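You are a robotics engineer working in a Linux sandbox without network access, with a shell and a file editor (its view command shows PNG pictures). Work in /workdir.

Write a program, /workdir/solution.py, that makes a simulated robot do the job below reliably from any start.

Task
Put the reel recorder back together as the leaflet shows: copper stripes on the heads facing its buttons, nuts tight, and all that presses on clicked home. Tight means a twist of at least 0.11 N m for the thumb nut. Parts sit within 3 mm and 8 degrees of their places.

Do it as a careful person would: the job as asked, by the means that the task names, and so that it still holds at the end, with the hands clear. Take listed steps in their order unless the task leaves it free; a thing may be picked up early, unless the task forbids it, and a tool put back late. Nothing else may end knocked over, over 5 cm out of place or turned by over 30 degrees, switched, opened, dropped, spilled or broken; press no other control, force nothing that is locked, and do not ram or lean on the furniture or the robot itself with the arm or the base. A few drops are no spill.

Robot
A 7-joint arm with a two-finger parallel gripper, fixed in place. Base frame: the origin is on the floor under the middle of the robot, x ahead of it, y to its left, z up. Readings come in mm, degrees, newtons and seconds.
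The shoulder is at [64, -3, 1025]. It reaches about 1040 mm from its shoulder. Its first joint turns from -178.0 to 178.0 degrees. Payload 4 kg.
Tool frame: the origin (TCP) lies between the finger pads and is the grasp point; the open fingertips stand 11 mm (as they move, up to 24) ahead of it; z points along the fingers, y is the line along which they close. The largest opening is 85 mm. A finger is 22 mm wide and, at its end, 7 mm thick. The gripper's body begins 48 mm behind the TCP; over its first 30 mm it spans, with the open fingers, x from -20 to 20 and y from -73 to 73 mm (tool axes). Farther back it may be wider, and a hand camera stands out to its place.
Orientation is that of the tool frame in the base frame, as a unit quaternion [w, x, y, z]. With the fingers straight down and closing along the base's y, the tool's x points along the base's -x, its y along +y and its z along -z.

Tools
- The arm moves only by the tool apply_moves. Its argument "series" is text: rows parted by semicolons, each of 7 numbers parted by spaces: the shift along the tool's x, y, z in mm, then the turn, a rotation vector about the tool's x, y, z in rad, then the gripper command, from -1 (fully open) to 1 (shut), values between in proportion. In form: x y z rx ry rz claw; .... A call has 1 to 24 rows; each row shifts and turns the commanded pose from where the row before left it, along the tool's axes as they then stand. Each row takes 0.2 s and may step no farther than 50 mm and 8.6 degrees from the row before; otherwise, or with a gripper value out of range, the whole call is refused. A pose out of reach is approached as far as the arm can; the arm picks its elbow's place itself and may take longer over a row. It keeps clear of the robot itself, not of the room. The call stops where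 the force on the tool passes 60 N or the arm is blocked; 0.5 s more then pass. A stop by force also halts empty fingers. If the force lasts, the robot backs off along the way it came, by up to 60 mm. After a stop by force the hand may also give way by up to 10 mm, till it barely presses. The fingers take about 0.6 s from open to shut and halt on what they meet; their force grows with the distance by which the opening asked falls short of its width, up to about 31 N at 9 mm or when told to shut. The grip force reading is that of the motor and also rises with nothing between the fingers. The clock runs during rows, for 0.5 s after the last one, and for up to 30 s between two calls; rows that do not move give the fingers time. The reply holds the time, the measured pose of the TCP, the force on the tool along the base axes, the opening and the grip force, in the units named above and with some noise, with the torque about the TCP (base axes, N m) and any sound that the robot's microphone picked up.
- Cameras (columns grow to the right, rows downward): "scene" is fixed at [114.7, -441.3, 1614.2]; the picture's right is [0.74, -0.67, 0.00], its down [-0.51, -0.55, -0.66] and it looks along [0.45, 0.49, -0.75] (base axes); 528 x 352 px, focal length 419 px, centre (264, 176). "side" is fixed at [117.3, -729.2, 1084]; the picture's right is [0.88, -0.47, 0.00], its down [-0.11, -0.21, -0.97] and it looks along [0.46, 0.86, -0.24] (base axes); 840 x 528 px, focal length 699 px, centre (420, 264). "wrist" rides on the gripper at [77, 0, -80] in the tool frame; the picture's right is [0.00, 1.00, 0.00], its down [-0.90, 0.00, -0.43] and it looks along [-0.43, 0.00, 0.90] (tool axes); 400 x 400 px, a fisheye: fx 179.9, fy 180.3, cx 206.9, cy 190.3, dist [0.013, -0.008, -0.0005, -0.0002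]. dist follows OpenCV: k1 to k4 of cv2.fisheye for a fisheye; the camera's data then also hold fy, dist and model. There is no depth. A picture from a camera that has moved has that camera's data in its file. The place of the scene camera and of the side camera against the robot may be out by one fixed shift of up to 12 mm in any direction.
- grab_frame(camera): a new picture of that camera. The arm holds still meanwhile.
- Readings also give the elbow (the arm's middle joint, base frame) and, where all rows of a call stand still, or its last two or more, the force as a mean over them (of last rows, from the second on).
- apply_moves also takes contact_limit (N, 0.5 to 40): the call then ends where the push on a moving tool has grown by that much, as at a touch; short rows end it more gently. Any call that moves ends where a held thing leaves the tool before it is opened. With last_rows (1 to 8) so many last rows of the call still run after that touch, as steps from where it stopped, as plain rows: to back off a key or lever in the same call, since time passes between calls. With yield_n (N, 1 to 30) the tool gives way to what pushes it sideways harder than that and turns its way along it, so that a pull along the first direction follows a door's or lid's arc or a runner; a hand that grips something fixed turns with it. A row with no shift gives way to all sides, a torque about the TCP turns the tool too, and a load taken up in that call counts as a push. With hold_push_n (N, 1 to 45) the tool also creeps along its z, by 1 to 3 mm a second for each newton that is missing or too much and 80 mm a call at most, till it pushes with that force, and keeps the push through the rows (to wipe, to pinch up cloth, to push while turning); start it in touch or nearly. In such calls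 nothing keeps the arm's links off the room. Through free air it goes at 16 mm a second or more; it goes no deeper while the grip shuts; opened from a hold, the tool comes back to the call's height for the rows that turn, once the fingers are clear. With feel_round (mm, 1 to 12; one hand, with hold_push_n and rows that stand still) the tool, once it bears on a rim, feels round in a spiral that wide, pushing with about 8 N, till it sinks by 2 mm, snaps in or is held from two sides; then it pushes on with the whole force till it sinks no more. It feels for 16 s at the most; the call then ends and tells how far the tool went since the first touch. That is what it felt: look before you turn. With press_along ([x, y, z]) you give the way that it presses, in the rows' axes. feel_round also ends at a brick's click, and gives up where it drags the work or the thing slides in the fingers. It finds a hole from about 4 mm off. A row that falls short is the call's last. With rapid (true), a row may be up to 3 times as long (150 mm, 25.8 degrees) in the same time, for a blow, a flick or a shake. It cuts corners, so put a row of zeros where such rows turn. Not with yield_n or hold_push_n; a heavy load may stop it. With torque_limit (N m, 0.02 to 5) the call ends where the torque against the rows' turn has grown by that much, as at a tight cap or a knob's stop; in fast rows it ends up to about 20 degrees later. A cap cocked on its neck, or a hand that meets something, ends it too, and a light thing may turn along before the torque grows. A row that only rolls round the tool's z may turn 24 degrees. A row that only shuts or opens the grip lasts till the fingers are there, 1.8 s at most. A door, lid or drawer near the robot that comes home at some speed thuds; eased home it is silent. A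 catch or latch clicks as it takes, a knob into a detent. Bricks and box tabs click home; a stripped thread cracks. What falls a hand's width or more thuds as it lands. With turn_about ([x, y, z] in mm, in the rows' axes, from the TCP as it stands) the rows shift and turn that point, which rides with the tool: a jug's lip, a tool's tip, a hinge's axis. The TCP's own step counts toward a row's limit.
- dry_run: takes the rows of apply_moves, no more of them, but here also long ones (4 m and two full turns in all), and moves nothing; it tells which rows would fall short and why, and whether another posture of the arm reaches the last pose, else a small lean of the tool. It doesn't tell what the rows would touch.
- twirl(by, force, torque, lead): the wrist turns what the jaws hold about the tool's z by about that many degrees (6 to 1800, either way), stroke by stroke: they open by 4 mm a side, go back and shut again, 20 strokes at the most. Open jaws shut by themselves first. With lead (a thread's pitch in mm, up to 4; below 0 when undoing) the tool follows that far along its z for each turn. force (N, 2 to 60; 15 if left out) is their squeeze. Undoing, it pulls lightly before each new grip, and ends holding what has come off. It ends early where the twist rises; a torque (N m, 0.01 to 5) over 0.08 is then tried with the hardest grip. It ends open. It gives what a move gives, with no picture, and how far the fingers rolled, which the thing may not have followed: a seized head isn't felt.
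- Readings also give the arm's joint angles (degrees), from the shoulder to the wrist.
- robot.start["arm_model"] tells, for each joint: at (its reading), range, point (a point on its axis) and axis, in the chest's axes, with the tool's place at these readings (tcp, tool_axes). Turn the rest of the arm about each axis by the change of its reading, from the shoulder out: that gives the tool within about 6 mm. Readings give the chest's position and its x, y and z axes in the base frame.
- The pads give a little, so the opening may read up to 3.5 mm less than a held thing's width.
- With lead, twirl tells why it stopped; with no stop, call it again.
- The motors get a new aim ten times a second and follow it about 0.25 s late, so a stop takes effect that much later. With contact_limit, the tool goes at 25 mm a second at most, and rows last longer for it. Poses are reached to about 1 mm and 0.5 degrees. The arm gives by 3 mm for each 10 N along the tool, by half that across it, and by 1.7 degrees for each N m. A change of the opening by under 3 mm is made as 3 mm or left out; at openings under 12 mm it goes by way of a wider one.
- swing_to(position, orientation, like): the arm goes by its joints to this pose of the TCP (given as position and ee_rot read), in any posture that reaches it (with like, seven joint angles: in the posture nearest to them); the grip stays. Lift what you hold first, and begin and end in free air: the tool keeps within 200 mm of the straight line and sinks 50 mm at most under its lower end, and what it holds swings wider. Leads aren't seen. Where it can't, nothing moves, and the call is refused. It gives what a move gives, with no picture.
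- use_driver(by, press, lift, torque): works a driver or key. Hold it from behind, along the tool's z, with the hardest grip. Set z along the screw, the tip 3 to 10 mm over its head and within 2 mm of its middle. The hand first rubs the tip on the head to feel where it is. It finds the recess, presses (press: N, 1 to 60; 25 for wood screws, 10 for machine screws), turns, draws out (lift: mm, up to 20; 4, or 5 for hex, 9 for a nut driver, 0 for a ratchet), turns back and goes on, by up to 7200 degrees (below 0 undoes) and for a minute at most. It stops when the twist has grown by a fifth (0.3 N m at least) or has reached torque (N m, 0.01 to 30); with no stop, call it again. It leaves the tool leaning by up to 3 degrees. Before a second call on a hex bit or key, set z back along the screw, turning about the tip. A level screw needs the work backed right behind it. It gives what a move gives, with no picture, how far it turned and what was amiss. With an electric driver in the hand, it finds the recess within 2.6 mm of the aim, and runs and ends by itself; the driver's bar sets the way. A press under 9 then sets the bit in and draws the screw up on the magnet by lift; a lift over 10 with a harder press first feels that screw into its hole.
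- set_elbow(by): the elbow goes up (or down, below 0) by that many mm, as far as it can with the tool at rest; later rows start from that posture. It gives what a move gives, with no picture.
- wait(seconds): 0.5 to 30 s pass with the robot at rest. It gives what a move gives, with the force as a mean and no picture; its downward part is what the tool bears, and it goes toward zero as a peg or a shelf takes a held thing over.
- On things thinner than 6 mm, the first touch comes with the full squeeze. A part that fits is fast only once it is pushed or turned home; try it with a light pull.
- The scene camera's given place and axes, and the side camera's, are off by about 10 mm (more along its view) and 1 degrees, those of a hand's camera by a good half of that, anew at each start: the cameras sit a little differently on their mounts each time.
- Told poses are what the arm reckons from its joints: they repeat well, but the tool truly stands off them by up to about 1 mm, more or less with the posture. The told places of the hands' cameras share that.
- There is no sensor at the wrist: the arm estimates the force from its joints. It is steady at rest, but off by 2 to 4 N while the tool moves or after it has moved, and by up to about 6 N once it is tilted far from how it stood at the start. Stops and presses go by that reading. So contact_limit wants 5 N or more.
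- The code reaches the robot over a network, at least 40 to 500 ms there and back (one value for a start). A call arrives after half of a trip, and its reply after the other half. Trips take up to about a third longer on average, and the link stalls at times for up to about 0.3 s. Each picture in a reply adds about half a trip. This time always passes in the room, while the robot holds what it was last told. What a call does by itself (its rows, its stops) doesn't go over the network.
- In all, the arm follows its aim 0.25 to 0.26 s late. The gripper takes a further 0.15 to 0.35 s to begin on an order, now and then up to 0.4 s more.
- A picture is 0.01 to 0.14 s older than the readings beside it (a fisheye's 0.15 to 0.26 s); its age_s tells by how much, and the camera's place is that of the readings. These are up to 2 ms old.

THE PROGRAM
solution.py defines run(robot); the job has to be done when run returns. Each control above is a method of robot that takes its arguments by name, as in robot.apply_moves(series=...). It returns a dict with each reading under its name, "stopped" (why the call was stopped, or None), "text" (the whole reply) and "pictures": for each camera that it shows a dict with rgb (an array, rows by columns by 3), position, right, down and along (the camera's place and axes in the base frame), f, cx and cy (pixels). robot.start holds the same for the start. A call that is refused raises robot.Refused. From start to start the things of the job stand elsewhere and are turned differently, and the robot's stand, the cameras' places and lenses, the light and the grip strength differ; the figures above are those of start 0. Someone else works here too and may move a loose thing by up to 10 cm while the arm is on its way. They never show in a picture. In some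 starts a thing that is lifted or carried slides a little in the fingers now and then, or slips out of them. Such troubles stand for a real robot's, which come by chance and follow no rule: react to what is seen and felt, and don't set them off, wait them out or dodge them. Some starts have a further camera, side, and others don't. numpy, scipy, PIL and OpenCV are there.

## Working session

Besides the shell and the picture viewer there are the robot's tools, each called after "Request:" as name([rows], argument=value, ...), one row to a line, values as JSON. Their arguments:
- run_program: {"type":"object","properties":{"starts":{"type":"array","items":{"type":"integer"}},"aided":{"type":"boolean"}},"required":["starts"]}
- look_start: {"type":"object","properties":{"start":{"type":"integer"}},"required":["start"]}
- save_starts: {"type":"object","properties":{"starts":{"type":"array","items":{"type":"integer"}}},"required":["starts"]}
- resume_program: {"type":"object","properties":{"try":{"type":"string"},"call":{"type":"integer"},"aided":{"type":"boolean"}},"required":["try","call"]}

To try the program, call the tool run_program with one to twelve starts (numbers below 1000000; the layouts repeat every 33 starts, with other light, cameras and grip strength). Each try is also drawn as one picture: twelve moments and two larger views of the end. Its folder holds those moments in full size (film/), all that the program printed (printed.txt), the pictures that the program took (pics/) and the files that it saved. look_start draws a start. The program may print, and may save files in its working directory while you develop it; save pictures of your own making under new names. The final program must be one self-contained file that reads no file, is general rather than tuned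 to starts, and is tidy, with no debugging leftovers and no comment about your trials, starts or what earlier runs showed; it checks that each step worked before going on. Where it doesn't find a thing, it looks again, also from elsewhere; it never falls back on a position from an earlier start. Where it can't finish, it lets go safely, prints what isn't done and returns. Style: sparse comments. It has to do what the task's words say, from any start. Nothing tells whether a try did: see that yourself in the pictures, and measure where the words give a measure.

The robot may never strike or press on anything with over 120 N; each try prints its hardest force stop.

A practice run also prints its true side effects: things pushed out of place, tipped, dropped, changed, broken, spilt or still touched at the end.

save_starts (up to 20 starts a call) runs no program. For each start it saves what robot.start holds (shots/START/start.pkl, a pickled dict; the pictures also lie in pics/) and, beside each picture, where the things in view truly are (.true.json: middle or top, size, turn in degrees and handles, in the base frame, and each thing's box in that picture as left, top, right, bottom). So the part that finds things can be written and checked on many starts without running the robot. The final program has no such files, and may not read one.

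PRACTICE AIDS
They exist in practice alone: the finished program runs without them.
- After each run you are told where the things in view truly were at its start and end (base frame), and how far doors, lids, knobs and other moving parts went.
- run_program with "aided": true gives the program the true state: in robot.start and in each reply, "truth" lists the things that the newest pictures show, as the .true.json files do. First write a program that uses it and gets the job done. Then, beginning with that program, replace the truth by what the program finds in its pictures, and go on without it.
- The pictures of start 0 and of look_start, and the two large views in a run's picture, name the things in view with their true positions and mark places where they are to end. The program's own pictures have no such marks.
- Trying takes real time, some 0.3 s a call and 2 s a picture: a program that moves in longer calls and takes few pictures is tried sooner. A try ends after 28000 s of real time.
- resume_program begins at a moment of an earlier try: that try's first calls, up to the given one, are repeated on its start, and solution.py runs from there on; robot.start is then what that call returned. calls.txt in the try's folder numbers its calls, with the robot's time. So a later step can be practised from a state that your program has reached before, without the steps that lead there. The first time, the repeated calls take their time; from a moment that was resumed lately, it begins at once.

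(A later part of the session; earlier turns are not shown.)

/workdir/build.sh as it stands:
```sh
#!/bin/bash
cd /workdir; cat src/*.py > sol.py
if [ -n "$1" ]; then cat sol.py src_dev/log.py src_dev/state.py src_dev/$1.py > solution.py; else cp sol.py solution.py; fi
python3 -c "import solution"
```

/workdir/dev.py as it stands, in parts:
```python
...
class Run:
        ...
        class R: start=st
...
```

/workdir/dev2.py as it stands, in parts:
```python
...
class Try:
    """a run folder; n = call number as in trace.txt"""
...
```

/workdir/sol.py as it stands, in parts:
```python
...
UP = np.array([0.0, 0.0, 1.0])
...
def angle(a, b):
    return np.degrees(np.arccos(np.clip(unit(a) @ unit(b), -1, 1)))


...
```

```bash
cd /workdir && cat > q1.py <<'E'
from dev2 import *
import re
def show(d,n0,n1):
    t=Try(d)
    for n in range(n0,n1+1):
        name,k,r=t.log[n]
        if name in('dry_run',): continue
        o={a:b for a,b in k.items() if a not in('series',)}
        if 'position' in r:
            w,x,y,z=r['ee_rot']; R=Rotation.from_quat([x,y,z,w]).as_matrix()
            print(n,name,str(o)[:40],np.round(r['position'],1),'lean %.0f'%angle(R[:,2],-UP),'w',r['gripper_width'],np.round(r['ft_force']),[int(j) for j in r['joint angles']],(r['stopped'] or '')[:70])
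        else: print(n,name)
if __name__=='__main__': show(sys.argv[1],int(sys.argv[2]),int(sys.argv[3]))
E
python3 q1.py 022_start13 316 323; python3 q1.py 022_start6 240 246;  python3 q1.py 022_start8 300 306; python3 q1.py 022_start11 113 124; grep -B4 "124 !! pick" runs/022_start11/trace.txt | cut -c1-150
```

```text
316 set_elbow {'by': 300} [ 367.4 -328.5  808. ] lean 40 w 37.2 [ 0.  1. -1.] [-76, 51, -11, 92, -29, 61, 137] 
317 grab_frame
318 apply_moves {} [ 372.4 -321.7  798.6] lean 40 w 37.2 [-2.  1. -0.] [-76, 52, -12, 92, -29, 59, 138] 
319 apply_moves {'contact_limit': 10} [ 384.4 -309.2  776.2] lean 40 w 37.2 [-1.  3. -0.] [-74, 53, -12, 95, -30, 55, 138] 
320 apply_moves {} [ 384.6 -309.2  776.2] lean 40 w 0.0 [-3.  2.  1.] [-74, 53, -12, 95, -30, 55, 138] 
321 apply_moves {} [ 384.5 -309.3  776.2] lean 40 w 36.1 [-2.  2.  1.] [-74, 53, -12, 95, -30, 55, 138] 
322 apply_moves {'contact_limit': 10} [ 379.8 -315.1  785.8] lean 40 w 36.1 [-2.  3. -1.] [-75, 52, -12, 94, -30, 56, 138] 
323 apply_moves {} [ 369.2 -327.1  804.5] lean 40 w 36.1 [-3.  1. -0.] [-76, 51, -12, 92, -29, 60, 137] 
240 grab_frame
241 apply_moves {} [ 206.8 -382.6  798.4] lean 40 w 35.5 [ 1.  0. -1.] [-111, 43, -18, 124, -68, 29, 153] 
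242 apply_moves {'contact_limit': 10} [ 224.7 -385.3  776.6] lean 40 w 35.5 [ 1.  0. -1.] [-111, 47, -21, 124, -75, 25, 159] 
243 apply_moves {} [ 223.3 -385.9  778. ] lean 40 w 0.0 [-0. -1.  3.] [-111, 47, -22, 125, -76, 24, 160] 
244 apply_moves {} [ 223.2 -385.8  778.1] lean 40 w 36.0 [ 2. -0. -1.] [-111, 47, -21, 124, -75, 24, 159] 
245 apply_moves {'contact_limit': 10} [ 216.4 -383.8  786.3] lean 40 w 36.0 [ 2.  0. -2.] [-111, 45, -20, 125, -73, 26, 157] 
246 apply_moves {} [ 201.5 -381.   804.8] lean 40 w 36.0 [ 1. -1. -0.] [-112, 42, -18, 125, -67, 30, 152] 
300 grab_frame
301 apply_moves {} [ 286.5 -221.4  798.7] lean 40 w 37.1 [-3.  0.  2.] [-65, 51, -14, 96, -4, 71, 158] 
302 apply_moves {'contact_limit': 10} [ 282.8 -202.4  776.8] lean 40 w 37.1 [-2.  0.  1.] [-65, 52, -14, 100, -4, 65, 158] 
303 apply_moves {} [ 283.5 -204.2  778.5] lean 40 w 0.0 [-2.  0.  2.] [-65, 52, -14, 99, -4, 65, 158] stopped in row 1: the held thing left the tool; the commanded pose is 
304 apply_moves {} [ 283.4 -204.1  778.4] lean 40 w 36.0 [-3.  1.  1.] [-65, 52, -14, 99, -4, 65, 158] 
305 apply_moves {'contact_limit': 10} [ 285.  -212.1  787.6] lean 40 w 36.0 [-4.  2.  1.] [-66, 51, -14, 98, -4, 68, 158] 
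306 apply_moves {} [ 288.3 -227.3  806.9] lean 40 w 36.0 [-3.  2.  1.] [-66, 50, -14, 95, -4, 72, 158] 
113 apply_moves {} [ 230.8  -27.6 1029.1] lean 0 w 37.2 [-0. -1. -0.] [-83, 46, -134, 122, -149, -92, 160] 
114 set_elbow {'by': 300} [ 230.7  -27.8 1028.8] lean 0 w 37.2 [ 0. -0.  1.] [-95, 39, -132, 122, -152, -86, 173] 
115 apply_moves {} [ 272.4   -7.  1028.8] lean 0 w 37.2 [-0. -1.  1.] [-93, 29, -122, 118, -155, -79, 137] 
116 apply_moves {} [272.9  -6.8 818.4] lean 10 w 37.2 [ 0. -1.  2.] [-49, 40, -67, 136, -131, -48, 120] 
117 set_elbow {'by': 300} [272.5  -7.6 818.6] lean 10 w 37.2 [ 0. -0.  1.] [-19, 23, -21, 137, -165, -31, 162] 
118 grab_frame
119 apply_moves {} [268.9  -7.4 806.9] lean 10 w 37.2 [ 1. -1. -0.] [-18, 25, -20, 138, -164, -29, 160] 
120 apply_moves {'contact_limit': 10} [265.4  -7.2 777.6] lean 10 w 37.2 [ 2. -1.  2.] [-20, 31, -23, 140, -150, -23, 146] 
121 apply_moves {} [265.5  -7.3 777.7] lean 10 w 0.0 [ 1. -1.  3.] [-20, 31, -23, 140, -150, -23, 146] 
122 apply_moves {} [265.5  -7.3 777.7] lean 10 w 36.0 [ 1. -1.  3.] [-20, 31, -23, 140, -150, -23, 146] 
123 apply_moves {'contact_limit': 10} [268.3  -7.5 789.4] lean 10 w 36.0 [ 0. -2.  0.] [-24, 30, -29, 139, -150, -27, 145] 
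124 apply_moves {} [272.2  -7.8 814.4] lean 10 w 36.0 [0. 1. 0.] [-32, 28, -39, 136, -151, -34, 145] 
107 == stand thumb nut
112   refit 1 thumb nut p[266.9  -7.3 754.8] tilt 0 yaw 56 m 1.85
115   unwind [-95, 39, -132, 122, -152, -86, 173] [-93, 29, -122, 118, -155, -79, 137]
118   refit 2 thumb nut p[266.8  -7.3 754.8] tilt 0 yaw 56 m 1.85
124 !! pick Trouble the grip on the thumb nut failed
```

```bash
cd /workdir && cat src/c_parts.py | sed -n 1,160p; cat > q2.py <<'E'
from dev2 import *
def tr(d,ns,name):
    t=Try(d)
    for n in ns:
        r=t.log[n][2]
        if r.get('truth'): print(n,[(np.round(x.get('middle',x.get('centre',[0]))).tolist() if 'middle' in x or 'centre' in x else x) for x in r['truth'] if name in x['name']])
if __name__=='__main__': tr(sys.argv[1],range(int(sys.argv[2]),int(sys.argv[3])+1),sys.argv[4])
E
python3 q2.py 022_start11 110 132 nut | cut -c1-250
```

```text
# ---------------------------------------------------------------- the parts

# A colour is (log red/green, log blue/green, log brightness), with the mat's brightness as zero.
MAT, TABLE, BORDER, PLATE, WALL, ROOM, PRINT = range(7)
BACKDROPS = np.array([(-0.2, -0.24, 0.0), (0.21, -0.42, 0.25), (0.14, -0.33, 0.39),
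                      (0.0, -0.15, 0.62), (-0.4, 0.05, -0.55), (0.0, -0.1, 0.2), (0.0, -0.15, 0.3)], np.float32)
# Mean colour and its spread where a surface faces the light, then where it is turned away.
MATERIALS = {
    'black': [(0.02, -0.06, -0.48), (0.04, 0.045, 0.18), (0.0, -0.2, -0.9), (0.12, 0.09, 0.33)],
    'rubber': [(0.03, -0.1, -0.78), (0.06, 0.09, 0.2), (-0.03, -0.18, -1.25), (0.11, 0.1, 0.36)],
    'grey': [(-0.01, -0.03, 0.08), (0.03, 0.035, 0.14), (-0.03, -0.09, -0.55), (0.05, 0.05, 0.25)],
    'cream': [(0.07, -0.25, 0.55), (0.03, 0.04, 0.13), (0.06, -0.29, 0.0), (0.055, 0.04, 0.22)],
    'teal': [(-0.2, 0.0, 0.05), (0.06, 0.035, 0.17), (-0.24, -0.06, -0.44), (0.08, 0.07, 0.24)],
    'red': [(0.83, -0.09, -0.1), (0.23, 0.05, 0.27), (0.75, -0.2, -0.55), (0.3, 0.08, 0.28)],
    'green': [(-0.42, -0.41, -0.16), (0.085, 0.06, 0.16), (-0.43, -0.45, -0.65), (0.12, 0.08, 0.27)],
    'stripe': [(0.0, -0.05, 0.59), (0.05, 0.035, 0.26), (0.0, -0.1, 0.3), (0.1, 0.1, 0.3)],
    'hole': [(0.15, -0.6, -1.3), (0.18, 0.55, 0.5), (0.15, -0.5, -1.2), (0.2, 0.5, 0.45)],
    'chrome': [(0.01, -0.05, 0.66), (0.03, 0.035, 0.3), (-0.06, -0.23, -0.2), (0.2, 0.11, 0.32)],
    'brass': [(0.24, -0.97, 0.05), (0.06, 0.22, 0.35), (0.25, -1.05, -0.55), (0.11, 0.42, 0.42)],
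    'copper': [(0.4, -0.55, 0.1), (0.12, 0.2, 0.3), (0.25, -0.62, -0.62), (0.17, 0.2, 0.25)],
}
METALS = ('chrome', 'brass', 'copper')
# How a mark stands out from the face that bears it; the product with a difference in colour is 1 at the threshold.
MARKS = {'copper': (3.2, -3.2, 0), 'brass': (3.2, -3.2, 0), 'hole': (0, 0, -6), 'stripe': (10, 0, 0)}


@dataclass(eq=False)
class Kind:
    """A sort of part: a cylinder or a box with round edges, its origin in the middle, z toward its top."""
    name: str
    size: tuple
    round: bool
    edge: float
    paint: object
    symmetry: int = 0
    two_faced: bool = False

    def __post_init__(self):
        self.half = np.array(self.size) / 2
        self.radius = np.linalg.norm(self.half[::2] if self.round else self.half)
        self.body = self.paint(0, self.half[1], 0, self.half[1])

    @lru_cache(None)
    def surface(self, count):
        """Even samples of the outside: points, normals, materials, and the area of each."""
        (a, b, c), faces = self.half, []
        total = 2 * np.pi * a * (a + 2 * c) if self.round else 8 * (a * b + b * c + a * c)

        def lattice(area):
            i = np.arange(int(count * area / total)) + 0.5
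            return i / len(i), i * 0.6180339887 % 1

        if self.round:
            s, t = lattice(4 * np.pi * a * c)
            faces.append(np.c_[a * np.cos(2 * np.pi * t), a * np.sin(2 * np.pi * t), c * (2 * s - 1)])
            s, t = lattice(np.pi * a * a)
            disc = a * np.sqrt(s)[:, None] * np.c_[np.cos(2 * np.pi * t), np.sin(2 * np.pi * t)]
            faces += [np.c_[disc, np.full(len(disc), z)] for z in (c, -c)]
        else:
            for axis, side in product(range(3), (1, -1)):
                s, t = lattice(4 * a * b * c / self.half[axis])
                faces.append(np.insert(np.c_[2 * s - 1, 2 * t - 1], axis, side, axis=1) * self.half)
        points = np.vstack(faces)
        core = np.clip(points, self.edge - self.half, self.half - self.edge)
        if self.round:
            core[:, :2] = unit(points[:, :2]) * np.minimum(np.hypot(*points[:, :2].T), a - self.edge)[:, None]
        normals = unit(points - core)
        points = core + normals * self.edge
        materials = np.array([self.paint(x, y, z, np.hypot(x, y)) for x, y, z in points])
        solid = materials != ''
        return points[solid].astype(np.float32), normals[solid].astype(np.float32), materials[solid], total / count

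    @property
    def cloud(self):
        return self.surface(int(self.radius ** 2 * 3))[0]

    @lru_cache(None)
    def marked_faces(self):
        """For each flat face that bears a mark: its normal, the mark's points and contrast, and the other points."""
        points, normals, materials, _ = self.surface(int(self.radius ** 2 * 8))
        faces = []
        for normal in np.vstack([np.eye(3), -np.eye(3)]):
            face = normals @ normal > 0.9
            mark, plain = face & (materials != self.body), face & (materials == self.body)
            if mark.sum() > 12:
                faces.append((normal, points[mark], MARKS[materials[mark][0]], points[plain]))
        return faces

    @lru_cache(None)
    def creases(self):
        """Points on the edges between faces, and their normals."""
        points, normals, _, _ = self.surface(3000)
        slant = abs(normals[:, 2]) if self.round else abs(normals).max(1)
        on_edge = (slant > 0.4) & (slant < 0.92)
        return points[on_edge], normals[on_edge]

    @property
    def twins(self):
        """The turns that change the marks' places but hardly the outline."""
        if self.symmetry == 1:
            return Rotation.create_group('O').as_matrix()
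        return np.array([np.eye(3), turn('x', 180)])

    def like(self, pose, other):
        """Of all poses that look the same, the one turned most like the other."""
        if self.symmetry:
            turns = [pose.R @ turn('z', yaw) for yaw in range(0, 360, 360 // self.symmetry)]
            return Pose(pose.p, max(turns, key=lambda R: (R * other.R).sum()))
        top = pose.R[:, 2] * (-1 if self.two_faced and pose.R[:, 2] @ other.R[:, 2] < 0 else 1)
        return Pose(pose.p, align(other.R[:, 2], top) @ other.R)


def paint_head(body):
    return lambda x, y, z, r: 'copper' if abs(x) < 3.2 and y < -3.5 and z > -6 else body


def paint_reel(flange):
    return lambda x, y, z, r: 'hole' if r < 4.2 else '' if 23 < r < 52 and abs(x) > r / 2 else flange


ERASE_HEAD = Kind('erase head', (20, 18, 20), False, 2.5, paint_head('black'), 1)
PLAY_HEAD = Kind('play head', (20, 18, 20), False, 2.5, paint_head('chrome'), 1)
COVER = Kind('head cover', (78, 36, 26), False, 2.5,
             lambda x, y, z, r: 'stripe' if abs(x) < 31 and abs(y) < 3 and z > 0 else 'teal', 2)
GUIDE = Kind('guide roller', (18, 18, 12), True, 0.5, lambda x, y, z, r: 'hole' if r < 3.2 else 'brass', 0, True)
PINCH = Kind('pinch roller', (24, 24, 12), True, 1.0,
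             lambda x, y, z, r: 'hole' if r < 3.2 else 'brass' if r < 5.8 else 'rubber', 0, True)
NUT = Kind('thumb nut', (22, 22, 12), True, 1.0, lambda x, y, z, r: 'hole' if r < 3.2 and z < 0 else 'chrome')
REEL_TABLE = Kind('reel table', (46, 46, 10), True, 0.8, lambda x, y, z, r: 'hole' if r < 4.2 else 'black', 0, True)
FULL_REEL = Kind('full reel', (127, 127, 12), True, 0.3, paint_reel('red'), 2)
EMPTY_REEL = Kind('empty reel', (127, 127, 12), True, 0.3, paint_reel('chrome'), 2)
KEEPER = Kind('reel keeper', (20, 20, 20), True, 1.5, lambda x, y, z, r: 'hole' if r < 4.2 and z < 0 else 'grey')
RED_CAP = Kind('red cap', (23, 23, 14), False, 2.5, lambda x, y, z, r: 'hole' if r < 5 and z < 0 else 'red', 4)
GREEN_CAP = Kind('green cap', (23, 23, 14), False, 2.5, lambda x, y, z, r: 'hole' if r < 5 and z < 0 else 'green', 4)
KNOB = Kind('knob', (24, 24, 17), True, 1.5,
            lambda x, y, z, r: 'brass' if r < 8 and z > 0 else 'hole' if r < 3.2 else 'cream')
STAND = Kind("reel's stand", (29, 29, 17), True, 0.5, lambda x, y, z, r: 'cream')

# The leaflet's order: the part, and the place of its foot in the deck's frame.
STEPS = [(ERASE_HEAD, (-33, -50, 0)), (PLAY_HEAD, (3, -50, 0)), (COVER, (-15, -50, 0)),
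         (GUIDE, (-115, -43, 4)), (GUIDE, (115, -43, 4)), (PINCH, (60, -60, 4)),
         (NUT, (-115, -43, 16.5)), (NUT, (115, -43, 16.5)), (NUT, (60, -60, 16.5)),
         (REEL_TABLE, (-70, 45, 0)), (REEL_TABLE, (70, 45, 0)), (FULL_REEL, (-70, 45, 10)), (EMPTY_REEL, (70, 45, 10)),
         (KEEPER, (-70, 45, 22)), (KEEPER, (70, 45, 22)), (RED_CAP, (-12, -99, 0)), (GREEN_CAP, (26, -99, 0)),
         (KNOB, (-118, -95, 0)), (KNOB, (-73, -95, 0))]


@dataclass(eq=False)
class Part:
    kind: Kind
    pose: Pose
    score: float = 0.0
    match: float = 0.0
    sure: bool = False
    views: tuple = ()

    @property
    def cloud(self):
        return self.pose @ self.kind.cloud
110 [[338.0, 472.0, 746.0], [238.0, -156.0, 755.0], [267.0, -7.0, 755.0]]
111 [[338.0, 472.0, 746.0], [238.0, -156.0, 755.0], [267.0, -7.0, 755.0]]
112 [[338.0, 472.0, 746.0], [238.0, -156.0, 755.0], [267.0, -7.0, 755.0]]
113 [[338.0, 472.0, 746.0], [238.0, -156.0, 755.0], [267.0, -7.0, 755.0]]
114 [[338.0, 472.0, 746.0], [238.0, -156.0, 755.0], [267.0, -7.0, 755.0]]
115 [[338.0, 472.0, 746.0], [238.0, -156.0, 755.0], [267.0, -7.0, 755.0]]
116 [[338.0, 472.0, 746.0], [238.0, -156.0, 755.0], [264.0, 52.0, 755.0]]
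117 [[338.0, 472.0, 746.0], [238.0, -156.0, 755.0], [262.0, 82.0, 755.0]]
118 [[338.0, 472.0, 746.0], [238.0, -156.0, 755.0], [262.0, 82.0, 755.0]]
119 [[338.0, 472.0, 746.0], [238.0, -156.0, 755.0], [262.0, 82.0, 755.0]]
120 [[338.0, 472.0, 746.0], [238.0, -156.0, 755.0], [262.0, 82.0, 755.0]]
121 [[338.0, 472.0, 746.0], [238.0, -156.0, 755.0], [262.0, 82.0, 755.0]]
122 [[338.0, 472.0, 746.0], [238.0, -156.0, 755.0], [262.0, 82.0, 755.0]]
123 [[338.0, 472.0, 746.0], [238.0, -156.0, 755.0], [262.0, 82.0, 755.0]]
124 [[338.0, 472.0, 746.0], [238.0, -156.0, 755.0], [262.0, 82.0, 755.0]]
125 [[338.0, 472.0, 746.0], [238.0, -156.0, 755.0], [262.0, 82.0, 755.0]]
126 [[338.0, 472.0, 746.0], [238.0, -156.0, 755.0], [262.0, 82.0, 755.0]]
127 [[338.0, 472.0, 746.0], [238.0, -156.0, 755.0], [262.0, 82.0, 755.0]]
128 [[338.0, 472.0, 746.0], [238.0, -156.0, 755.0], [262.0, 82.0, 755.0]]
129 [[338.0, 472.0, 746.0], [238.0, -156.0, 755.0], [262.0, 82.0, 755.0]]
130 [[338.0, 472.0, 746.0], [238.0, -156.0, 755.0], [262.0, 82.0, 755.0]]
131 [[338.0, 472.0, 746.0], [238.0, -156.0, 755.0], [262.0, 82.0, 755.0]]
132 [[338.0, 472.0, 746.0], [238.0, -156.0, 755.0], [262.0, 82.0, 755.0]]
```

```bash
cd /workdir && ./build.sh full && tail -12 solution.py && df -h /workdir | tail -1 && du -sh runs
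```

```text
Arm.look=_look2
_R=open('refits.pkl','wb')
def _rec(b,p,v):
    T=b.terrain
    _pk.dump(dict(kind=p.kind.name,ns=[q.n for q in p.views[-5:]]+[v.n],prior=P2(p.pose),others=[(o.kind.name,P2(o.pose)) for o in b.others(p)],board=P2(T.board),deck=P2(T.deck),leaflet=P2(T.leaflet),error=b.arm.camera_error,mount=P2(b.arm.mount)),_R); _R.flush()
_wrap(Bench,'refit',None,_rec)
_final=run

def run(robot):
    robot=Logged(robot)
    try: _final(robot)
    finally: robot.save()
/dev/vda        252G  2.2G   79G   3% /
679M	runs
```

Request:
run_program(starts=[1,2,8,11,13,15,16,17,18,19,20,21], aided=true)

```text
start 1: the program ran to its end; ended at 1824 s after 870 calls; force stops 0; side effects: none; picture: runs/023_start1/film.png
truly, at the start (base frame, mm): reel recorder deck middle [473.0, 150.0, 804.0], turned -90.0 degrees; reel table middle [524.0, 504.0, 754.0], turned -54.0 degrees; full tape reel middle [537.0, 406.0, 767.0], turned -90.0 degrees; guide roller middle [297.0, 530.0, 755.0], turned 178.0 degrees; reel table middle [545.0, -319.0, 751.0], turned 22.0 degrees; empty tape reel middle [539.0, -104.0, 767.0], turned -90.0 degrees; guide roller middle [310.0, -232.0, 755.0], turned 174.0 degrees; pinch roller middle [439.0, -77.0, 755.0], turned -48.0 degrees; reel keeper middle [449.0, 593.0, 759.0], turned 108.0 degrees; control knob middle [252.0, 492.0, 753.0], turned -84.0 degrees; reel keeper middle [362.0, -94.0, 759.0], turned 80.0 degrees; control knob middle [251.0, 580.0, 753.0], turned 8.0 degrees; thumb nut middle [400.0, 330.0, 755.0], turned 109.0 degrees; thumb nut middle [250.0, -117.0, 751.0], turned 86.0 degrees; thumb nut middle [468.0, -276.0, 755.0], turned 114.0 degrees; erase head middle [292.0, 150.0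, 759.0], turned 117.0 degrees
truly, at the end (base frame, mm): reel recorder deck middle [473.0, 151.0, 804.0], turned -90.0 degrees; reel table middle [519.0, 220.0, 829.0], turned -90.0 degrees; full tape reel middle [518.0, 220.0, 840.0], turned -92.0 degrees; guide roller middle [430.0, 265.0, 834.0], turned 142.0 degrees; reel table middle [518.0, 81.0, 829.0], turned 117.0 degrees; empty tape reel middle [519.0, 80.0, 840.0], turned -93.0 degrees; guide roller middle [430.0, 35.0, 834.0], turned -160.0 degrees; pinch roller middle [413.0, 90.0, 834.0], turned -25.0 degrees; reel keeper middle [519.0, 81.0, 857.0], turned 70.0 degrees; control knob middle [378.0, 268.0, 833.0], turned -41.0 degrees; reel keeper middle [518.0, 221.0, 857.0], turned 126.0 degrees; control knob middle [378.0, 223.0, 833.0], turned 33.0 degrees; thumb nut middle [430.0, 265.0, 847.0], turned 145.0 degrees; thumb nut middle [431.0, 35.0, 847.0], turned -23.0 degrees; thumb nut middle [413.0, 90.0, 847.0], turned -106.0 degrees; erase head middle [423.0, 183.0, 834.0], turned -91.0 degrees
The recorder is together.
real 3645 s, in calls 3494 s

start 2: the program ran to its end; ended at 1936 s after 848 calls; force stops 0; side effects: none; picture: runs/023_start2/film.png
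truly, at the start (base frame, mm): reel recorder deck middle [672.0, 119.0, 804.0], turned -90.0 degrees; reel table middle [712.0, 554.0, 754.0], turned 135.0 degrees; full tape reel middle [738.0, 374.0, 767.0], turned -90.0 degrees; guide roller middle [550.0, 533.0, 755.0], turned 64.0 degrees; reel table middle [705.0, -314.0, 754.0], turned -107.0 degrees; empty tape reel middle [736.0, -136.0, 767.0], turned -90.0 degrees; guide roller middle [448.0, -102.0, 748.0], turned 83.0 degrees; pinch roller middle [451.0, -25.0, 751.0], turned -176.0 degrees; reel keeper middle [484.0, 500.0, 759.0], turned -52.0 degrees; control knob middle [564.0, 471.0, 757.0], turned -54.0 degrees; reel keeper middle [487.0, -245.0, 759.0], turned 58.0 degrees; control knob middle [529.0, 311.0, 757.0], turned -42.0 degrees; thumb nut middle [449.0, 419.0, 751.0], turned -90.0 degrees; thumb nut middle [574.0, -331.0, 755.0], turned 125.0 degrees; thumb nut middle [646.0, -116.0, 755.0], turned 6.0 degrees; erase head middle [607.0, 555.0, 759.0], turned 84.0 degrees
truly, at the end (base frame, mm): reel recorder deck middle [673.0, 119.0, 804.0], turned -90.0 degrees; reel table middle [718.0, 189.0, 829.0], turned 91.0 degrees; full tape reel middle [719.0, 189.0, 840.0], turned -90.0 degrees; guide roller middle [630.0, 235.0, 834.0], turned 21.0 degrees; reel table middle [717.0, 49.0, 829.0], turned -91.0 degrees; empty tape reel middle [718.0, 49.0, 840.0], turned -92.0 degrees; guide roller middle [630.0, 5.0, 834.0], turned -68.0 degrees; pinch roller middle [613.0, 60.0, 834.0], turned 169.0 degrees; reel keeper middle [718.0, 189.0, 857.0], turned -84.0 degrees; control knob middle [578.0, 193.0, 833.0], turned -88.0 degrees; reel keeper middle [717.0, 49.0, 857.0], turned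 81.0 degrees; control knob middle [578.0, 238.0, 833.0], turned -2.0 degrees; thumb nut middle [630.0, 234.0, 847.0], turned 65.0 degrees; thumb nut middle [612.0, 59.0, 847.0], turned -110.0 degrees; thumb nut middle [629.0, 4.0, 847.0], turned 119.0 degrees; erase head middle [623.0, 152.0, 834.0], turned -90.0 degrees
thumb nut: the thumb nut is no longer where it lay; trying again
The recorder is together.
real 3940 s, in calls 3795 s

start 8: the program ran to its end; ended at 1916 s after 963 calls; force stops 0; side effects: none; picture: runs/023_start8/film.png
truly, at the start (base frame, mm): reel recorder deck middle [420.0, 0.0, 804.0], turned -90.0 degrees; reel table middle [640.0, 310.0, 745.0], turned -55.0 degrees; full tape reel middle [485.0, 255.0, 767.0], turned -90.0 degrees; guide roller middle [227.0, 428.0, 755.0], turned -146.0 degrees; reel table middle [476.0, -356.0, 754.0], turned 160.0 degrees; empty tape reel middle [485.0, -255.0, 767.0], turned -90.0 degrees; guide roller middle [232.0, -102.0, 755.0], turned 167.0 degrees; pinch roller middle [419.0, -418.0, 755.0], turned -133.0 degrees; reel keeper middle [386.0, 448.0, 759.0], turned -17.0 degrees; control knob middle [381.0, 371.0, 757.0], turned -80.0 degrees; reel keeper middle [234.0, -363.0, 759.0], turned -97.0 degrees; control knob middle [334.0, 376.0, 757.0], turned 85.0 degrees; thumb nut middle [198.0, 303.0, 751.0], turned -88.0 degrees; thumb nut middle [299.0, -319.0, 755.0], turned -121.0 degrees; thumb nut middle [279.0, -185.0, 755.0], turned 107.0 degrees; erase head middle [222.0, 264.0, 759.0], turned 10.0 degrees
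truly, at the end (base frame, mm): reel recorder deck middle [420.0, 0.0, 804.0], turned -90.0 degrees; full tape reel middle [466.0, 69.0, 840.0], turned -89.0 degrees; guide roller middle [377.0, -116.0, 834.0], turned 142.0 degrees; reel table middle [465.0, -71.0, 829.0], turned -165.0 degrees; empty tape reel middle [465.0, -70.0, 840.0], turned -90.0 degrees; guide roller middle [377.0, 115.0, 834.0], turned -158.0 degrees; pinch roller middle [360.0, -60.0, 834.0], turned -97.0 degrees; reel keeper middle [465.0, 70.0, 857.0], turned -58.0 degrees; control knob middle [381.0, 371.0, 757.0], turned -80.0 degrees; reel keeper middle [465.0, -70.0, 857.0], turned -42.0 degrees; control knob middle [334.0, 376.0, 757.0], turned 85.0 degrees; thumb nut middle [377.0, 115.0, 847.0], turned -10.0 degrees; thumb nut middle [360.0, -60.0, 847.0], turned 5.0 degrees; thumb nut middle [377.0, -115.0, 847.0], turned -100.0 degrees; erase head middle [370.0, 33.0, 834.0], turned -90.0 degrees; head cover middle [370.0, 15.0, 838.0], turned 89.0 degrees
erase head: stopped in row 4: the held thing left the tool; the commanded pose is now the measured one; trying again
erase head: it slipped out of the fingers; trying again
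erase head: the erase head is no longer where it lay; trying again
play head: stopped in row 5: the held thing left the tool; the commanded pose is now the measured one; trying again
play head: it slipped out of the fingers; trying again
reel table: stopped in row 5: the held thing left the tool; the commanded pose is now the measured one; trying again
reel table: it slipped out of the fingers; trying again
green cap: there is no way to grip the green cap; trying again
green cap: there is no way to grip the green cap; trying again
green cap: there is no way to grip the green cap; trying again
green cap: there is no way to grip the green cap; trying again
green cap: there is no way to grip the green cap; trying again
green cap: the views of the deck disagree; trying again
green cap: the views of the deck disagree; trying again
green cap: the views of the deck disagree; trying again
green cap: the views of the deck disagree; trying again
Stopped at the green cap: the views of the deck disagree. Not fitted: green cap, knob, knob.
real 3682 s, in calls 3500 s

start 11: the program ran to its end; ended at 1900 s after 924 calls; force stops 0; side effects: none; picture: runs/023_start11/film.png
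truly, at the start (base frame, mm): reel recorder deck middle [420.0, 0.0, 804.0], turned -90.0 degrees; reel table middle [448.0, 196.0, 754.0], turned 151.0 degrees; full tape reel middle [485.0, 255.0, 767.0], turned -90.0 degrees; guide roller middle [382.0, 441.0, 755.0], turned -159.0 degrees; reel table middle [575.0, -386.0, 752.0], turned 96.0 degrees; empty tape reel middle [485.0, -255.0, 767.0], turned -90.0 degrees; guide roller middle [395.0, -476.0, 746.0], turned 142.0 degrees; pinch roller middle [234.0, -260.0, 755.0], turned -165.0 degrees; reel keeper middle [275.0, 476.0, 750.0], turned -5.0 degrees; control knob middle [254.0, 119.0, 757.0], turned -99.0 degrees; reel keeper middle [404.0, -354.0, 759.0], turned -179.0 degrees; control knob middle [256.0, 168.0, 757.0], turned 3.0 degrees; thumb nut middle [338.0, 472.0, 746.0], turned 124.0 degrees; thumb nut middle [238.0, -156.0, 755.0], turned 61.0 degrees; thumb nut middle [267.0, -7.0, 755.0], turned -84.0 degrees; erase head middle [248.0, 301.0, 759.0], turned -154.0 degrees
truly, at the end (base frame, mm): reel recorder deck middle [420.0, 0.0, 804.0], turned -90.0 degrees; full tape reel middle [465.0, 69.0, 840.0], turned -93.0 degrees; guide roller middle [377.0, 115.0, 834.0], turned 158.0 degrees; reel table middle [465.0, -70.0, 829.0], turned 90.0 degrees; empty tape reel middle [465.0, -70.0, 840.0], turned -88.0 degrees; guide roller middle [377.0, -115.0, 834.0], turned -137.0 degrees; pinch roller middle [360.0, -60.0, 834.0], turned -121.0 degrees; reel keeper middle [465.0, -70.0, 857.0], turned -110.0 degrees; control knob middle [325.0, 118.0, 833.0], turned -105.0 degrees; reel keeper middle [465.0, 70.0, 857.0], turned -119.0 degrees; control knob middle [325.0, 73.0,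 833.0], turned 1.0 degrees; thumb nut middle [360.0, -60.0, 847.0], turned 116.0 degrees; thumb nut middle [377.0, -115.0, 847.0], turned 149.0 degrees; thumb nut middle [377.0, 115.0, 847.0], turned -142.0 degrees; erase head middle [370.0, 33.0, 834.0], turned -90.0 degrees; play head middle [370.0, -3.0, 834.0], turned -90.0 degrees
head cover: the grip on the head cover failed; trying again
head cover: the head cover is no longer where it lay; trying again
red cap: stopped in row 4: the held thing left the tool; the commanded pose is now the measured one; trying again
red cap: it slipped out of the fingers; trying again
The recorder is together.
real 3559 s, in calls 3424 s

start 13: the program ran to its end; ended at 1662 s after 764 calls; force stops 1, the hardest at 71 N; side effects: none; picture: runs/023_start13/film.png
truly, at the start (base frame, mm): reel recorder deck middle [420.0, 0.0, 804.0], turned -90.0 degrees; reel table middle [472.0, 368.0, 754.0], turned 83.0 degrees; full tape reel middle [485.0, 255.0, 767.0], turned -90.0 degrees; guide roller middle [194.0, 203.0, 748.0], turned 96.0 degrees; reel table middle [537.0, -423.0, 754.0], turned 45.0 degrees; empty tape reel middle [485.0, -255.0, 767.0], turned -90.0 degrees; guide roller middle [266.0, -403.0, 755.0], turned -93.0 degrees; pinch roller middle [200.0, -215.0, 751.0], turned -165.0 degrees; reel keeper middle [400.0, 357.0, 759.0], turned -169.0 degrees; control knob middle [292.0, 413.0, 757.0], turned 106.0 degrees; reel keeper middle [305.0, -425.0, 759.0], turned -65.0 degrees; control knob middle [215.0, 286.0, 757.0], turned 66.0 degrees; thumb nut middle [222.0, 432.0, 755.0], turned -83.0 degrees; thumb nut middle [276.0, -326.0, 755.0], turned -95.0 degrees; thumb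 nut middle [396.0, -294.0, 755.0], turned 87.0 degrees; erase head middle [357.0, 180.0, 759.0], turned 130.0 degrees
truly, at the end (base frame, mm): reel recorder deck middle [420.0, 0.0, 804.0], turned -90.0 degrees; reel table middle [466.0, 70.0, 829.0], turned 50.0 degrees; full tape reel middle [465.0, 70.0, 840.0], turned -87.0 degrees; guide roller middle [377.0, 114.0, 834.0], turned 126.0 degrees; reel table middle [466.0, -70.0, 829.0], turned 74.0 degrees; empty tape reel middle [465.0, -70.0, 840.0], turned -91.0 degrees; guide roller middle [377.0, -115.0, 834.0], turned -39.0 degrees; pinch roller middle [360.0, -60.0, 834.0], turned 162.0 degrees; reel keeper middle [465.0, 70.0, 857.0], turned 162.0 degrees; control knob middle [325.0, 73.0, 833.0], turned 60.0 degrees; reel keeper middle [465.0, -70.0, 857.0], turned -14.0 degrees; control knob middle [325.0, 118.0, 833.0], turned 36.0 degrees; thumb nut middle [377.0, 115.0, 847.0], turned -44.0 degrees; thumb nut middle [360.0, -60.0, 847.0], turned 51.0 degrees; thumb nut middle [377.0, -115.0, 847.0], turned 176.0 degrees; play head middle [370.0, -3.0, 834.0], turned -90.0 degrees
erase head: the erase head lies otherwise than it seemed; trying again
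The recorder is together.
real 3617 s, in calls 3440 s

start 15: the program ran to its end; ended at 650 s after 432 calls; force stops 0; side effects: none; picture: runs/023_start15/film.png
truly, at the start (base frame, mm): reel recorder deck middle [450.0, 159.0, 804.0], turned 177.0 degrees; reel table middle [617.0, 554.0, 754.0], turned 3.0 degrees; full tape reel middle [585.0, 382.0, 767.0], turned -91.0 degrees; guide roller middle [366.0, 414.0, 755.0], turned 92.0 degrees; reel table middle [650.0, -330.0, 754.0], turned 65.0 degrees; empty tape reel middle [580.0, -128.0, 767.0], turned -91.0 degrees; guide roller middle [332.0, -2.0, 755.0], turned -84.0 degrees; pinch roller middle [462.0, -114.0, 755.0], turned -15.0 degrees; reel keeper middle [427.0, 458.0, 759.0], turned -98.0 degrees; control knob middle [495.0, 574.0, 757.0], turned 103.0 degrees; reel keeper middle [360.0, -54.0, 759.0], turned -91.0 degrees; control knob middle [324.0, 480.0, 757.0], turned -59.0 degrees; thumb nut middle [359.0, 571.0, 755.0], turned -34.0 degrees; thumb nut middle [333.0, -108.0, 755.0], turned -81.0 degrees; thumb nut middle [410.0, -264.0, 755.0], turned 0.0 degrees; erase head middle [317.0, 369.0, 759.0], turned 84.0 degrees
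truly, at the end (base frame, mm): reel recorder deck middle [450.0, 159.0, 804.0], turned 177.0 degrees; reel table middle [617.0, 554.0, 754.0], turned 3.0 degrees; full tape reel middle [585.0, 382.0, 767.0], turned -91.0 degrees; guide roller middle [366.0, 414.0, 755.0], turned 92.0 degrees; reel table middle [650.0, -330.0, 754.0], turned 65.0 degrees; empty tape reel middle [580.0, -128.0, 767.0], turned -91.0 degrees; guide roller middle [332.0, -2.0, 755.0], turned -84.0 degrees; pinch roller middle [462.0, -114.0, 755.0], turned -15.0 degrees; reel keeper middle [427.0, 458.0, 759.0], turned -98.0 degrees; control knob middle [429.0, 523.0, 757.0], turned 102.0 degrees; reel keeper middle [360.0, -53.0, 759.0], turned -91.0 degrees; control knob middle [324.0, 480.0, 757.0], turned -59.0 degrees; thumb nut middle [359.0, 571.0, 755.0], turned -34.0 degrees; thumb nut middle [333.0, -108.0, 755.0], turned -81.0 degrees; thumb nut middle [410.0, -264.0, 755.0], turned 0.0 degrees; erase head middle [485.0, 207.0, 834.0], turned 178.0 degrees
erase head: the erase head is no longer where it lay; trying again
head cover: the grip on the head cover failed; trying again
head cover: the grip on the head cover failed; trying again
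head cover: the grip on the head cover failed; trying again
head cover: the grip on the head cover failed; trying again
head cover: the grip on the head cover failed; trying again
head cover: the grip on the head cover failed; trying again
head cover: the grip on the head cover failed; trying again
head cover: the grip on the head cover failed; trying again
head cover: the grip on the head cover failed; trying again
Stopped at the head cover: the grip on the head cover failed. Not fitted: head cover, guide roller, guide roller, pinch roller, thumb nut, thumb nut, thumb nut, reel table, reel table, full reel, empty reel, reel keeper, reel keeper, red cap, green cap, knob, knob.
real 975 s, in calls 801 s

start 16: the program ran to its end; ended at 1990 s after 801 calls; force stops 0; side effects: none; picture: runs/023_start16/film.png
truly, at the start (base frame, mm): reel recorder deck middle [478.0, 98.0, 804.0], turned 92.0 degrees; reel table middle [673.0, 502.0, 753.0], turned -142.0 degrees; full tape reel middle [585.0, 355.0, 767.0], turned -90.0 degrees; guide roller middle [493.0, 330.0, 755.0], turned 151.0 degrees; reel table middle [669.0, -293.0, 754.0], turned 85.0 degrees; empty tape reel middle [585.0, -155.0, 767.0], turned -90.0 degrees; guide roller middle [439.0, -208.0, 755.0], turned -41.0 degrees; pinch roller middle [361.0, -244.0, 755.0], turned -29.0 degrees; reel keeper middle [298.0, 384.0, 750.0], turned -87.0 degrees; control knob middle [317.0, 343.0, 757.0], turned 3.0 degrees; reel keeper middle [521.0, -320.0, 759.0], turned -29.0 degrees; control knob middle [439.0, 555.0, 757.0], turned -113.0 degrees; thumb nut middle [422.0, 507.0, 755.0], turned 54.0 degrees; thumb nut middle [322.0, -137.0, 755.0], turned -174.0 degrees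; thumb nut middle [366.0, -196.0, 755.0], turned 156.0 degrees; erase head middle [424.0, 367.0, 759.0], turned 31.0 degrees
truly, at the end (base frame, mm): reel recorder deck middle [478.0, 98.0, 804.0], turned 92.0 degrees; reel table middle [431.0, 166.0, 829.0], turned -147.0 degrees; full tape reel middle [436.0, 26.0, 840.0], turned -91.0 degrees; reel table middle [435.0, 27.0, 829.0], turned 111.0 degrees; empty tape reel middle [431.0, 166.0, 840.0], turned -87.0 degrees; guide roller middle [525.0, -15.0, 834.0], turned -20.0 degrees; pinch roller middle [536.0, 160.0, 834.0], turned 28.0 degrees; reel keeper middle [431.0, 166.0, 857.0], turned -4.0 degrees; control knob middle [577.0, -17.0, 833.0], turned -54.0 degrees; reel keeper middle [436.0, 26.0, 857.0], turned 13.0 degrees; control knob middle [576.0, 28.0, 833.0], turned -162.0 degrees; thumb nut middle [517.0, 214.0, 847.0], turned 139.0 degrees; thumb nut middle [525.0, -16.0, 847.0], turned -47.0 degrees; thumb nut middle [536.0, 160.0, 847.0], turned -49.0 degrees; erase head middle [529.0, 67.0, 834.0], turned 92.0 degrees; play head middle [528.0, 103.0, 834.0], turned 92.0 degrees
empty reel: stopped in row 6: the held thing left the tool; the commanded pose is now the measured one; trying again
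empty reel: it slipped out of the fingers; trying again
The recorder is together.
real 3741 s, in calls 3580 s

start 17: the program ran to its end; ended at 1908 s after 849 calls; force stops 0; side effects: none; picture: runs/023_start17/film.png
truly, at the start (base frame, mm): reel recorder deck middle [429.0, 174.0, 804.0], turned -91.0 degrees; reel table middle [563.0, 504.0, 754.0], turned 148.0 degrees; full tape reel middle [496.0, 428.0, 767.0], turned -91.0 degrees; guide roller middle [334.0, 445.0, 755.0], turned -67.0 degrees; reel table middle [503.0, -18.0, 754.0], turned 23.0 degrees; empty tape reel middle [491.0, -82.0, 767.0], turned -91.0 degrees; guide roller middle [325.0, -175.0, 755.0], turned -137.0 degrees; pinch roller middle [260.0, 21.0, 755.0], turned 134.0 degrees; reel keeper middle [237.0, 513.0, 759.0], turned -55.0 degrees; control knob middle [275.0, 343.0, 757.0], turned 89.0 degrees; reel keeper middle [389.0, -34.0, 759.0], turned 123.0 degrees; control knob middle [236.0, 466.0, 757.0], turned 13.0 degrees; thumb nut middle [404.0, 525.0, 755.0], turned -62.0 degrees; thumb nut middle [232.0, -163.0, 755.0], turned -131.0 degrees; thumb nut middle [324.0, -40.0, 755.0], turned 85.0 degrees; erase head middle [259.0, 413.0, 759.0], turned 44.0 degrees
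truly, at the end (base frame, mm): reel recorder deck middle [429.0, 174.0, 804.0], turned -91.0 degrees; reel table middle [473.0, 104.0, 829.0], turned 122.0 degrees; full tape reel middle [475.0, 244.0, 840.0], turned -93.0 degrees; guide roller middle [387.0, 290.0, 834.0], turned -83.0 degrees; reel table middle [475.0, 243.0, 829.0], turned 126.0 degrees; empty tape reel middle [473.0, 104.0, 840.0], turned -90.0 degrees; guide roller middle [384.0, 60.0, 834.0], turned -98.0 degrees; pinch roller middle [368.0, 114.0, 834.0], turned 134.0 degrees; reel keeper middle [473.0, 104.0, 857.0], turned -117.0 degrees; control knob middle [335.0, 293.0, 833.0], turned 31.0 degrees; reel keeper middle [474.0, 244.0, 857.0], turned -165.0 degrees; control knob middle [335.0, 248.0, 833.0], turned -22.0 degrees; thumb nut middle [387.0, 290.0, 847.0], turned 16.0 degrees; thumb nut middle [368.0, 115.0, 847.0], turned 7.0 degrees; thumb nut middle [385.0, 60.0, 847.0], turned -147.0 degrees; erase head middle [379.0, 208.0, 834.0], turned -91.0 degrees
thumb nut: stopped in row 4: the held thing left the tool; the commanded pose is now the measured one; trying again
thumb nut: it slipped out of the fingers; trying again
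The recorder is together.
real 3934 s, in calls 3760 s

start 18: the program ran to its end; ended at 2264 s after 1045 calls; force stops 0; side effects: none; picture: runs/023_start18/film.png
truly, at the start (base frame, mm): reel recorder deck middle [469.0, 118.0, 804.0], turned 92.0 degrees; reel table middle [624.0, 537.0, 754.0], turned -165.0 degrees; full tape reel middle [635.0, 355.0, 767.0], turned -90.0 degrees; guide roller middle [431.0, 303.0, 755.0], turned -29.0 degrees; reel table middle [635.0, -34.0, 754.0], turned 18.0 degrees; empty tape reel middle [635.0, -155.0, 767.0], turned -90.0 degrees; guide roller middle [449.0, -213.0, 755.0], turned 53.0 degrees; pinch roller middle [469.0, -79.0, 755.0], turned 100.0 degrees; reel keeper middle [514.0, 437.0, 759.0], turned 51.0 degrees; control knob middle [443.0, 571.0, 753.0], turned 161.0 degrees; reel keeper middle [379.0, -82.0, 759.0], turned 87.0 degrees; control knob middle [386.0, 533.0, 757.0], turned 25.0 degrees; thumb nut middle [450.0, 500.0, 755.0], turned -139.0 degrees; thumb nut middle [521.0, -124.0, 755.0], turned -113.0 degrees; thumb nut middle [521.0, -378.0, 746.0], turned 71.0 degrees; erase head middle [496.0, 306.0, 759.0], turned -157.0 degrees
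truly, at the end (base frame, mm): reel recorder deck middle [469.0, 118.0, 804.0], turned 92.0 degrees; reel table middle [422.0, 186.0, 829.0], turned -157.0 degrees; full tape reel middle [427.0, 46.0, 840.0], turned -92.0 degrees; reel table middle [427.0, 47.0, 829.0], turned 25.0 degrees; empty tape reel middle [422.0, 186.0, 840.0], turned -88.0 degrees; guide roller middle [516.0, 4.0, 834.0], turned 84.0 degrees; pinch roller middle [527.0, 180.0, 834.0], turned 59.0 degrees; reel keeper middle [422.0, 186.0, 857.0], turned 48.0 degrees; control knob middle [567.0, 48.0, 833.0], turned 101.0 degrees; reel keeper middle [427.0, 46.0, 857.0], turned 151.0 degrees; control knob middle [568.0, 3.0, 833.0], turned -28.0 degrees; thumb nut middle [508.0, 234.0, 847.0], turned -67.0 degrees; thumb nut middle [516.0, 4.0, 847.0], turned -8.0 degrees; thumb nut middle [527.0, 180.0, 847.0], turned -88.0 degrees; play head middle [519.0, 123.0, 834.0], turned 92.0 degrees; head cover middle [520.0, 105.0, 838.0], turned -88.0 degrees
erase head: the erase head lies otherwise than it seemed; trying again
guide roller: stopped in row 5: the held thing left the tool; the commanded pose is now the measured one; trying again
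guide roller: it slipped out of the fingers; trying again
pinch roller: the grip on the pinch roller failed; trying again
pinch roller: the grip on the pinch roller failed; trying again
pinch roller: the grip on the pinch roller failed; trying again
pinch roller: the grip on the pinch roller failed; trying again
pinch roller: the grip on the pinch roller failed; trying again
full reel: stopped in row 5: the held thing left the tool; the commanded pose is now the measured one; trying again
full reel: it slipped out of the fingers; trying again
reel keeper: it does not go onto its seat; trying again
The recorder is together.
real 4472 s, in calls 4248 s

start 19: the program ran to its end; ended at 2229 s after 942 calls; force stops 0; side effects: none; picture: runs/023_start19/film.png
truly, at the start (base frame, mm): reel recorder deck middle [620.0, 150.0, 804.0], turned -90.0 degrees; reel table middle [786.0, 406.0, 750.0], turned 36.0 degrees; full tape reel middle [685.0, 405.0, 767.0], turned -90.0 degrees; guide roller middle [476.0, 416.0, 755.0], turned 167.0 degrees; reel table middle [645.0, -243.0, 754.0], turned -4.0 degrees; empty tape reel middle [685.0, -105.0, 767.0], turned -90.0 degrees; guide roller middle [434.0, -214.0, 755.0], turned -96.0 degrees; pinch roller middle [548.0, -188.0, 755.0], turned -116.0 degrees; reel keeper middle [398.0, 432.0, 750.0], turned 74.0 degrees; control knob middle [613.0, 600.0, 757.0], turned -124.0 degrees; reel keeper middle [514.0, -104.0, 759.0], turned -64.0 degrees; control knob middle [459.0, 258.0, 757.0], turned -92.0 degrees; thumb nut middle [429.0, 478.0, 755.0], turned 127.0 degrees; thumb nut middle [430.0, -111.0, 755.0], turned -97.0 degrees; thumb nut middle [461.0, 187.0, 755.0], turned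 104.0 degrees; erase head middle [429.0, 519.0, 759.0], turned -17.0 degrees
truly, at the end (base frame, mm): reel recorder deck middle [620.0, 150.0, 804.0], turned -90.0 degrees; full tape reel middle [665.0, 220.0, 840.0], turned -91.0 degrees; guide roller middle [578.0, 265.0, 834.0], turned 153.0 degrees; reel table middle [665.0, 80.0, 829.0], turned 37.0 degrees; empty tape reel middle [666.0, 80.0, 840.0], turned -90.0 degrees; guide roller middle [577.0, 35.0, 834.0], turned -69.0 degrees; pinch roller middle [560.0, 90.0, 834.0], turned -78.0 degrees; reel keeper middle [665.0, 220.0, 857.0], turned 39.0 degrees; control knob middle [525.0, 223.0, 833.0], turned -125.0 degrees; reel keeper middle [665.0, 80.0, 857.0], turned -45.0 degrees; control knob middle [525.0, 268.0, 833.0], turned -87.0 degrees; thumb nut middle [560.0, 90.0, 847.0], turned 178.0 degrees; thumb nut middle [577.0, 35.0, 847.0], turned 20.0 degrees; thumb nut middle [577.0, 265.0, 847.0], turned -164.0 degrees; erase head middle [570.0, 183.0, 834.0], turned -91.0 degrees; play head middle [570.0, 147.0, 834.0], turned -91.0 degrees
pinch roller: stopped in row 12: the held thing left the tool; the commanded pose is now the measured one; trying again
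pinch roller: it slipped out of the fingers; trying again
thumb nut: the grip on the thumb nut failed; trying again
thumb nut: the grip on the thumb nut failed; trying again
thumb nut: the grip on the thumb nut failed; trying again
thumb nut: the grip on the thumb nut failed; trying again
thumb nut: the grip on the thumb nut failed; trying again
The recorder is together.
real 4063 s, in calls 3885 s

start 20: the program ran to its end; ended at 1950 s after 809 calls; force stops 0; side effects: none; picture: runs/023_start20/film.png
truly, at the start (base frame, mm): reel recorder deck middle [482.0, 90.0, 804.0], turned 88.0 degrees; reel table middle [614.0, 428.0, 754.0], turned 119.0 degrees; full tape reel middle [585.0, 355.0, 767.0], turned -90.0 degrees; guide roller middle [525.0, 579.0, 746.0], turned 130.0 degrees; reel table middle [588.0, -374.0, 751.0], turned 79.0 degrees; empty tape reel middle [585.0, -155.0, 767.0], turned -90.0 degrees; guide roller middle [370.0, -123.0, 755.0], turned 33.0 degrees; pinch roller middle [391.0, -341.0, 755.0], turned 168.0 degrees; reel keeper middle [297.0, 427.0, 750.0], turned 85.0 degrees; control knob middle [449.0, 578.0, 748.0], turned -136.0 degrees; reel keeper middle [415.0, -90.0, 759.0], turned 38.0 degrees; control knob middle [321.0, 553.0, 757.0], turned 9.0 degrees; thumb nut middle [488.0, 526.0, 755.0], turned -9.0 degrees; thumb nut middle [468.0, -251.0, 755.0], turned -110.0 degrees; thumb nut middle [327.0, -139.0, 755.0], turned 44.0 degrees; erase head middle [376.0, 475.0, 759.0], turned -131.0 degrees
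truly, at the end (base frame, mm): reel recorder deck middle [482.0, 90.0, 804.0], turned 88.0 degrees; reel table middle [440.0, 161.0, 829.0], turned 101.0 degrees; full tape reel middle [435.0, 21.0, 840.0], turned -90.0 degrees; guide roller middle [530.0, 203.0, 834.0], turned 97.0 degrees; reel table middle [435.0, 22.0, 829.0], turned 171.0 degrees; empty tape reel middle [440.0, 161.0, 840.0], turned -90.0 degrees; guide roller middle [521.0, -27.0, 834.0], turned 54.0 degrees; pinch roller middle [544.0, 148.0, 834.0], turned -130.0 degrees; reel keeper middle [440.0, 161.0, 857.0], turned 52.0 degrees; control knob middle [573.0, -31.0, 833.0], turned 138.0 degrees; reel keeper middle [435.0, 21.0, 857.0], turned 122.0 degrees; control knob middle [575.0, 14.0, 833.0], turned -61.0 degrees; thumb nut middle [529.0, 203.0, 847.0], turned 57.0 degrees; thumb nut middle [545.0, 148.0, 847.0], turned 39.0 degrees; thumb nut middle [521.0, -27.0, 847.0], turned 160.0 degrees; erase head middle [531.0, 55.0, 834.0], turned 88.0 degrees
empty reel: the grip on the empty reel failed; trying again
The recorder is together.
real 3679 s, in calls 3543 s

start 21: the program ran to its end; ended at 1713 s after 746 calls; force stops 0; side effects: none; picture: runs/023_start21/film.png
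truly, at the start (base frame, mm): reel recorder deck middle [520.0, 100.0, 804.0], turned -90.0 degrees; reel table middle [710.0, 562.0, 745.0], turned -128.0 degrees; full tape reel middle [585.0, 355.0, 767.0], turned -90.0 degrees; guide roller middle [318.0, 156.0, 755.0], turned 138.0 degrees; reel table middle [685.0, -159.0, 750.0], turned 5.0 degrees; empty tape reel middle [585.0, -155.0, 767.0], turned -90.0 degrees; guide roller middle [482.0, -80.0, 755.0], turned -105.0 degrees; pinch roller middle [362.0, 177.0, 755.0], turned 84.0 degrees; reel keeper middle [426.0, 480.0, 759.0], turned -172.0 degrees; control knob middle [505.0, 466.0, 757.0], turned 24.0 degrees; reel keeper middle [354.0, -32.0, 759.0], turned 35.0 degrees; control knob middle [509.0, 553.0, 757.0], turned -96.0 degrees; thumb nut middle [342.0, 416.0, 755.0], turned -2.0 degrees; thumb nut middle [367.0, -178.0, 755.0], turned 128.0 degrees; thumb nut middle [496.0, -274.0, 755.0], turned 176.0 degrees; erase head middle [368.0, 458.0, 759.0], turned 119.0 degrees
truly, at the end (base frame, mm): reel recorder deck middle [520.0, 100.0, 804.0], turned -90.0 degrees; reel table middle [565.0, 30.0, 829.0], turned -147.0 degrees; full tape reel middle [566.0, 170.0, 840.0], turned -88.0 degrees; guide roller middle [477.0, 215.0, 834.0], turned 128.0 degrees; reel table middle [566.0, 170.0, 829.0], turned 25.0 degrees; empty tape reel middle [565.0, 30.0, 840.0], turned -88.0 degrees; guide roller middle [478.0, -15.0, 834.0], turned -20.0 degrees; pinch roller middle [461.0, 40.0, 834.0], turned 69.0 degrees; reel keeper middle [565.0, 30.0, 857.0], turned 139.0 degrees; control knob middle [425.0, 218.0, 833.0], turned 8.0 degrees; reel keeper middle [565.0, 170.0, 857.0], turned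 53.0 degrees; control knob middle [425.0, 173.0, 833.0], turned -124.0 degrees; thumb nut middle [477.0, 215.0, 847.0], turned 62.0 degrees; thumb nut middle [477.0, -15.0, 847.0], turned -109.0 degrees; thumb nut middle [460.0, 40.0, 847.0], turned -65.0 degrees; erase head middle [470.0, 133.0, 834.0], turned -90.0 degrees
The recorder is together.
real 3594 s, in calls 3437 s
```

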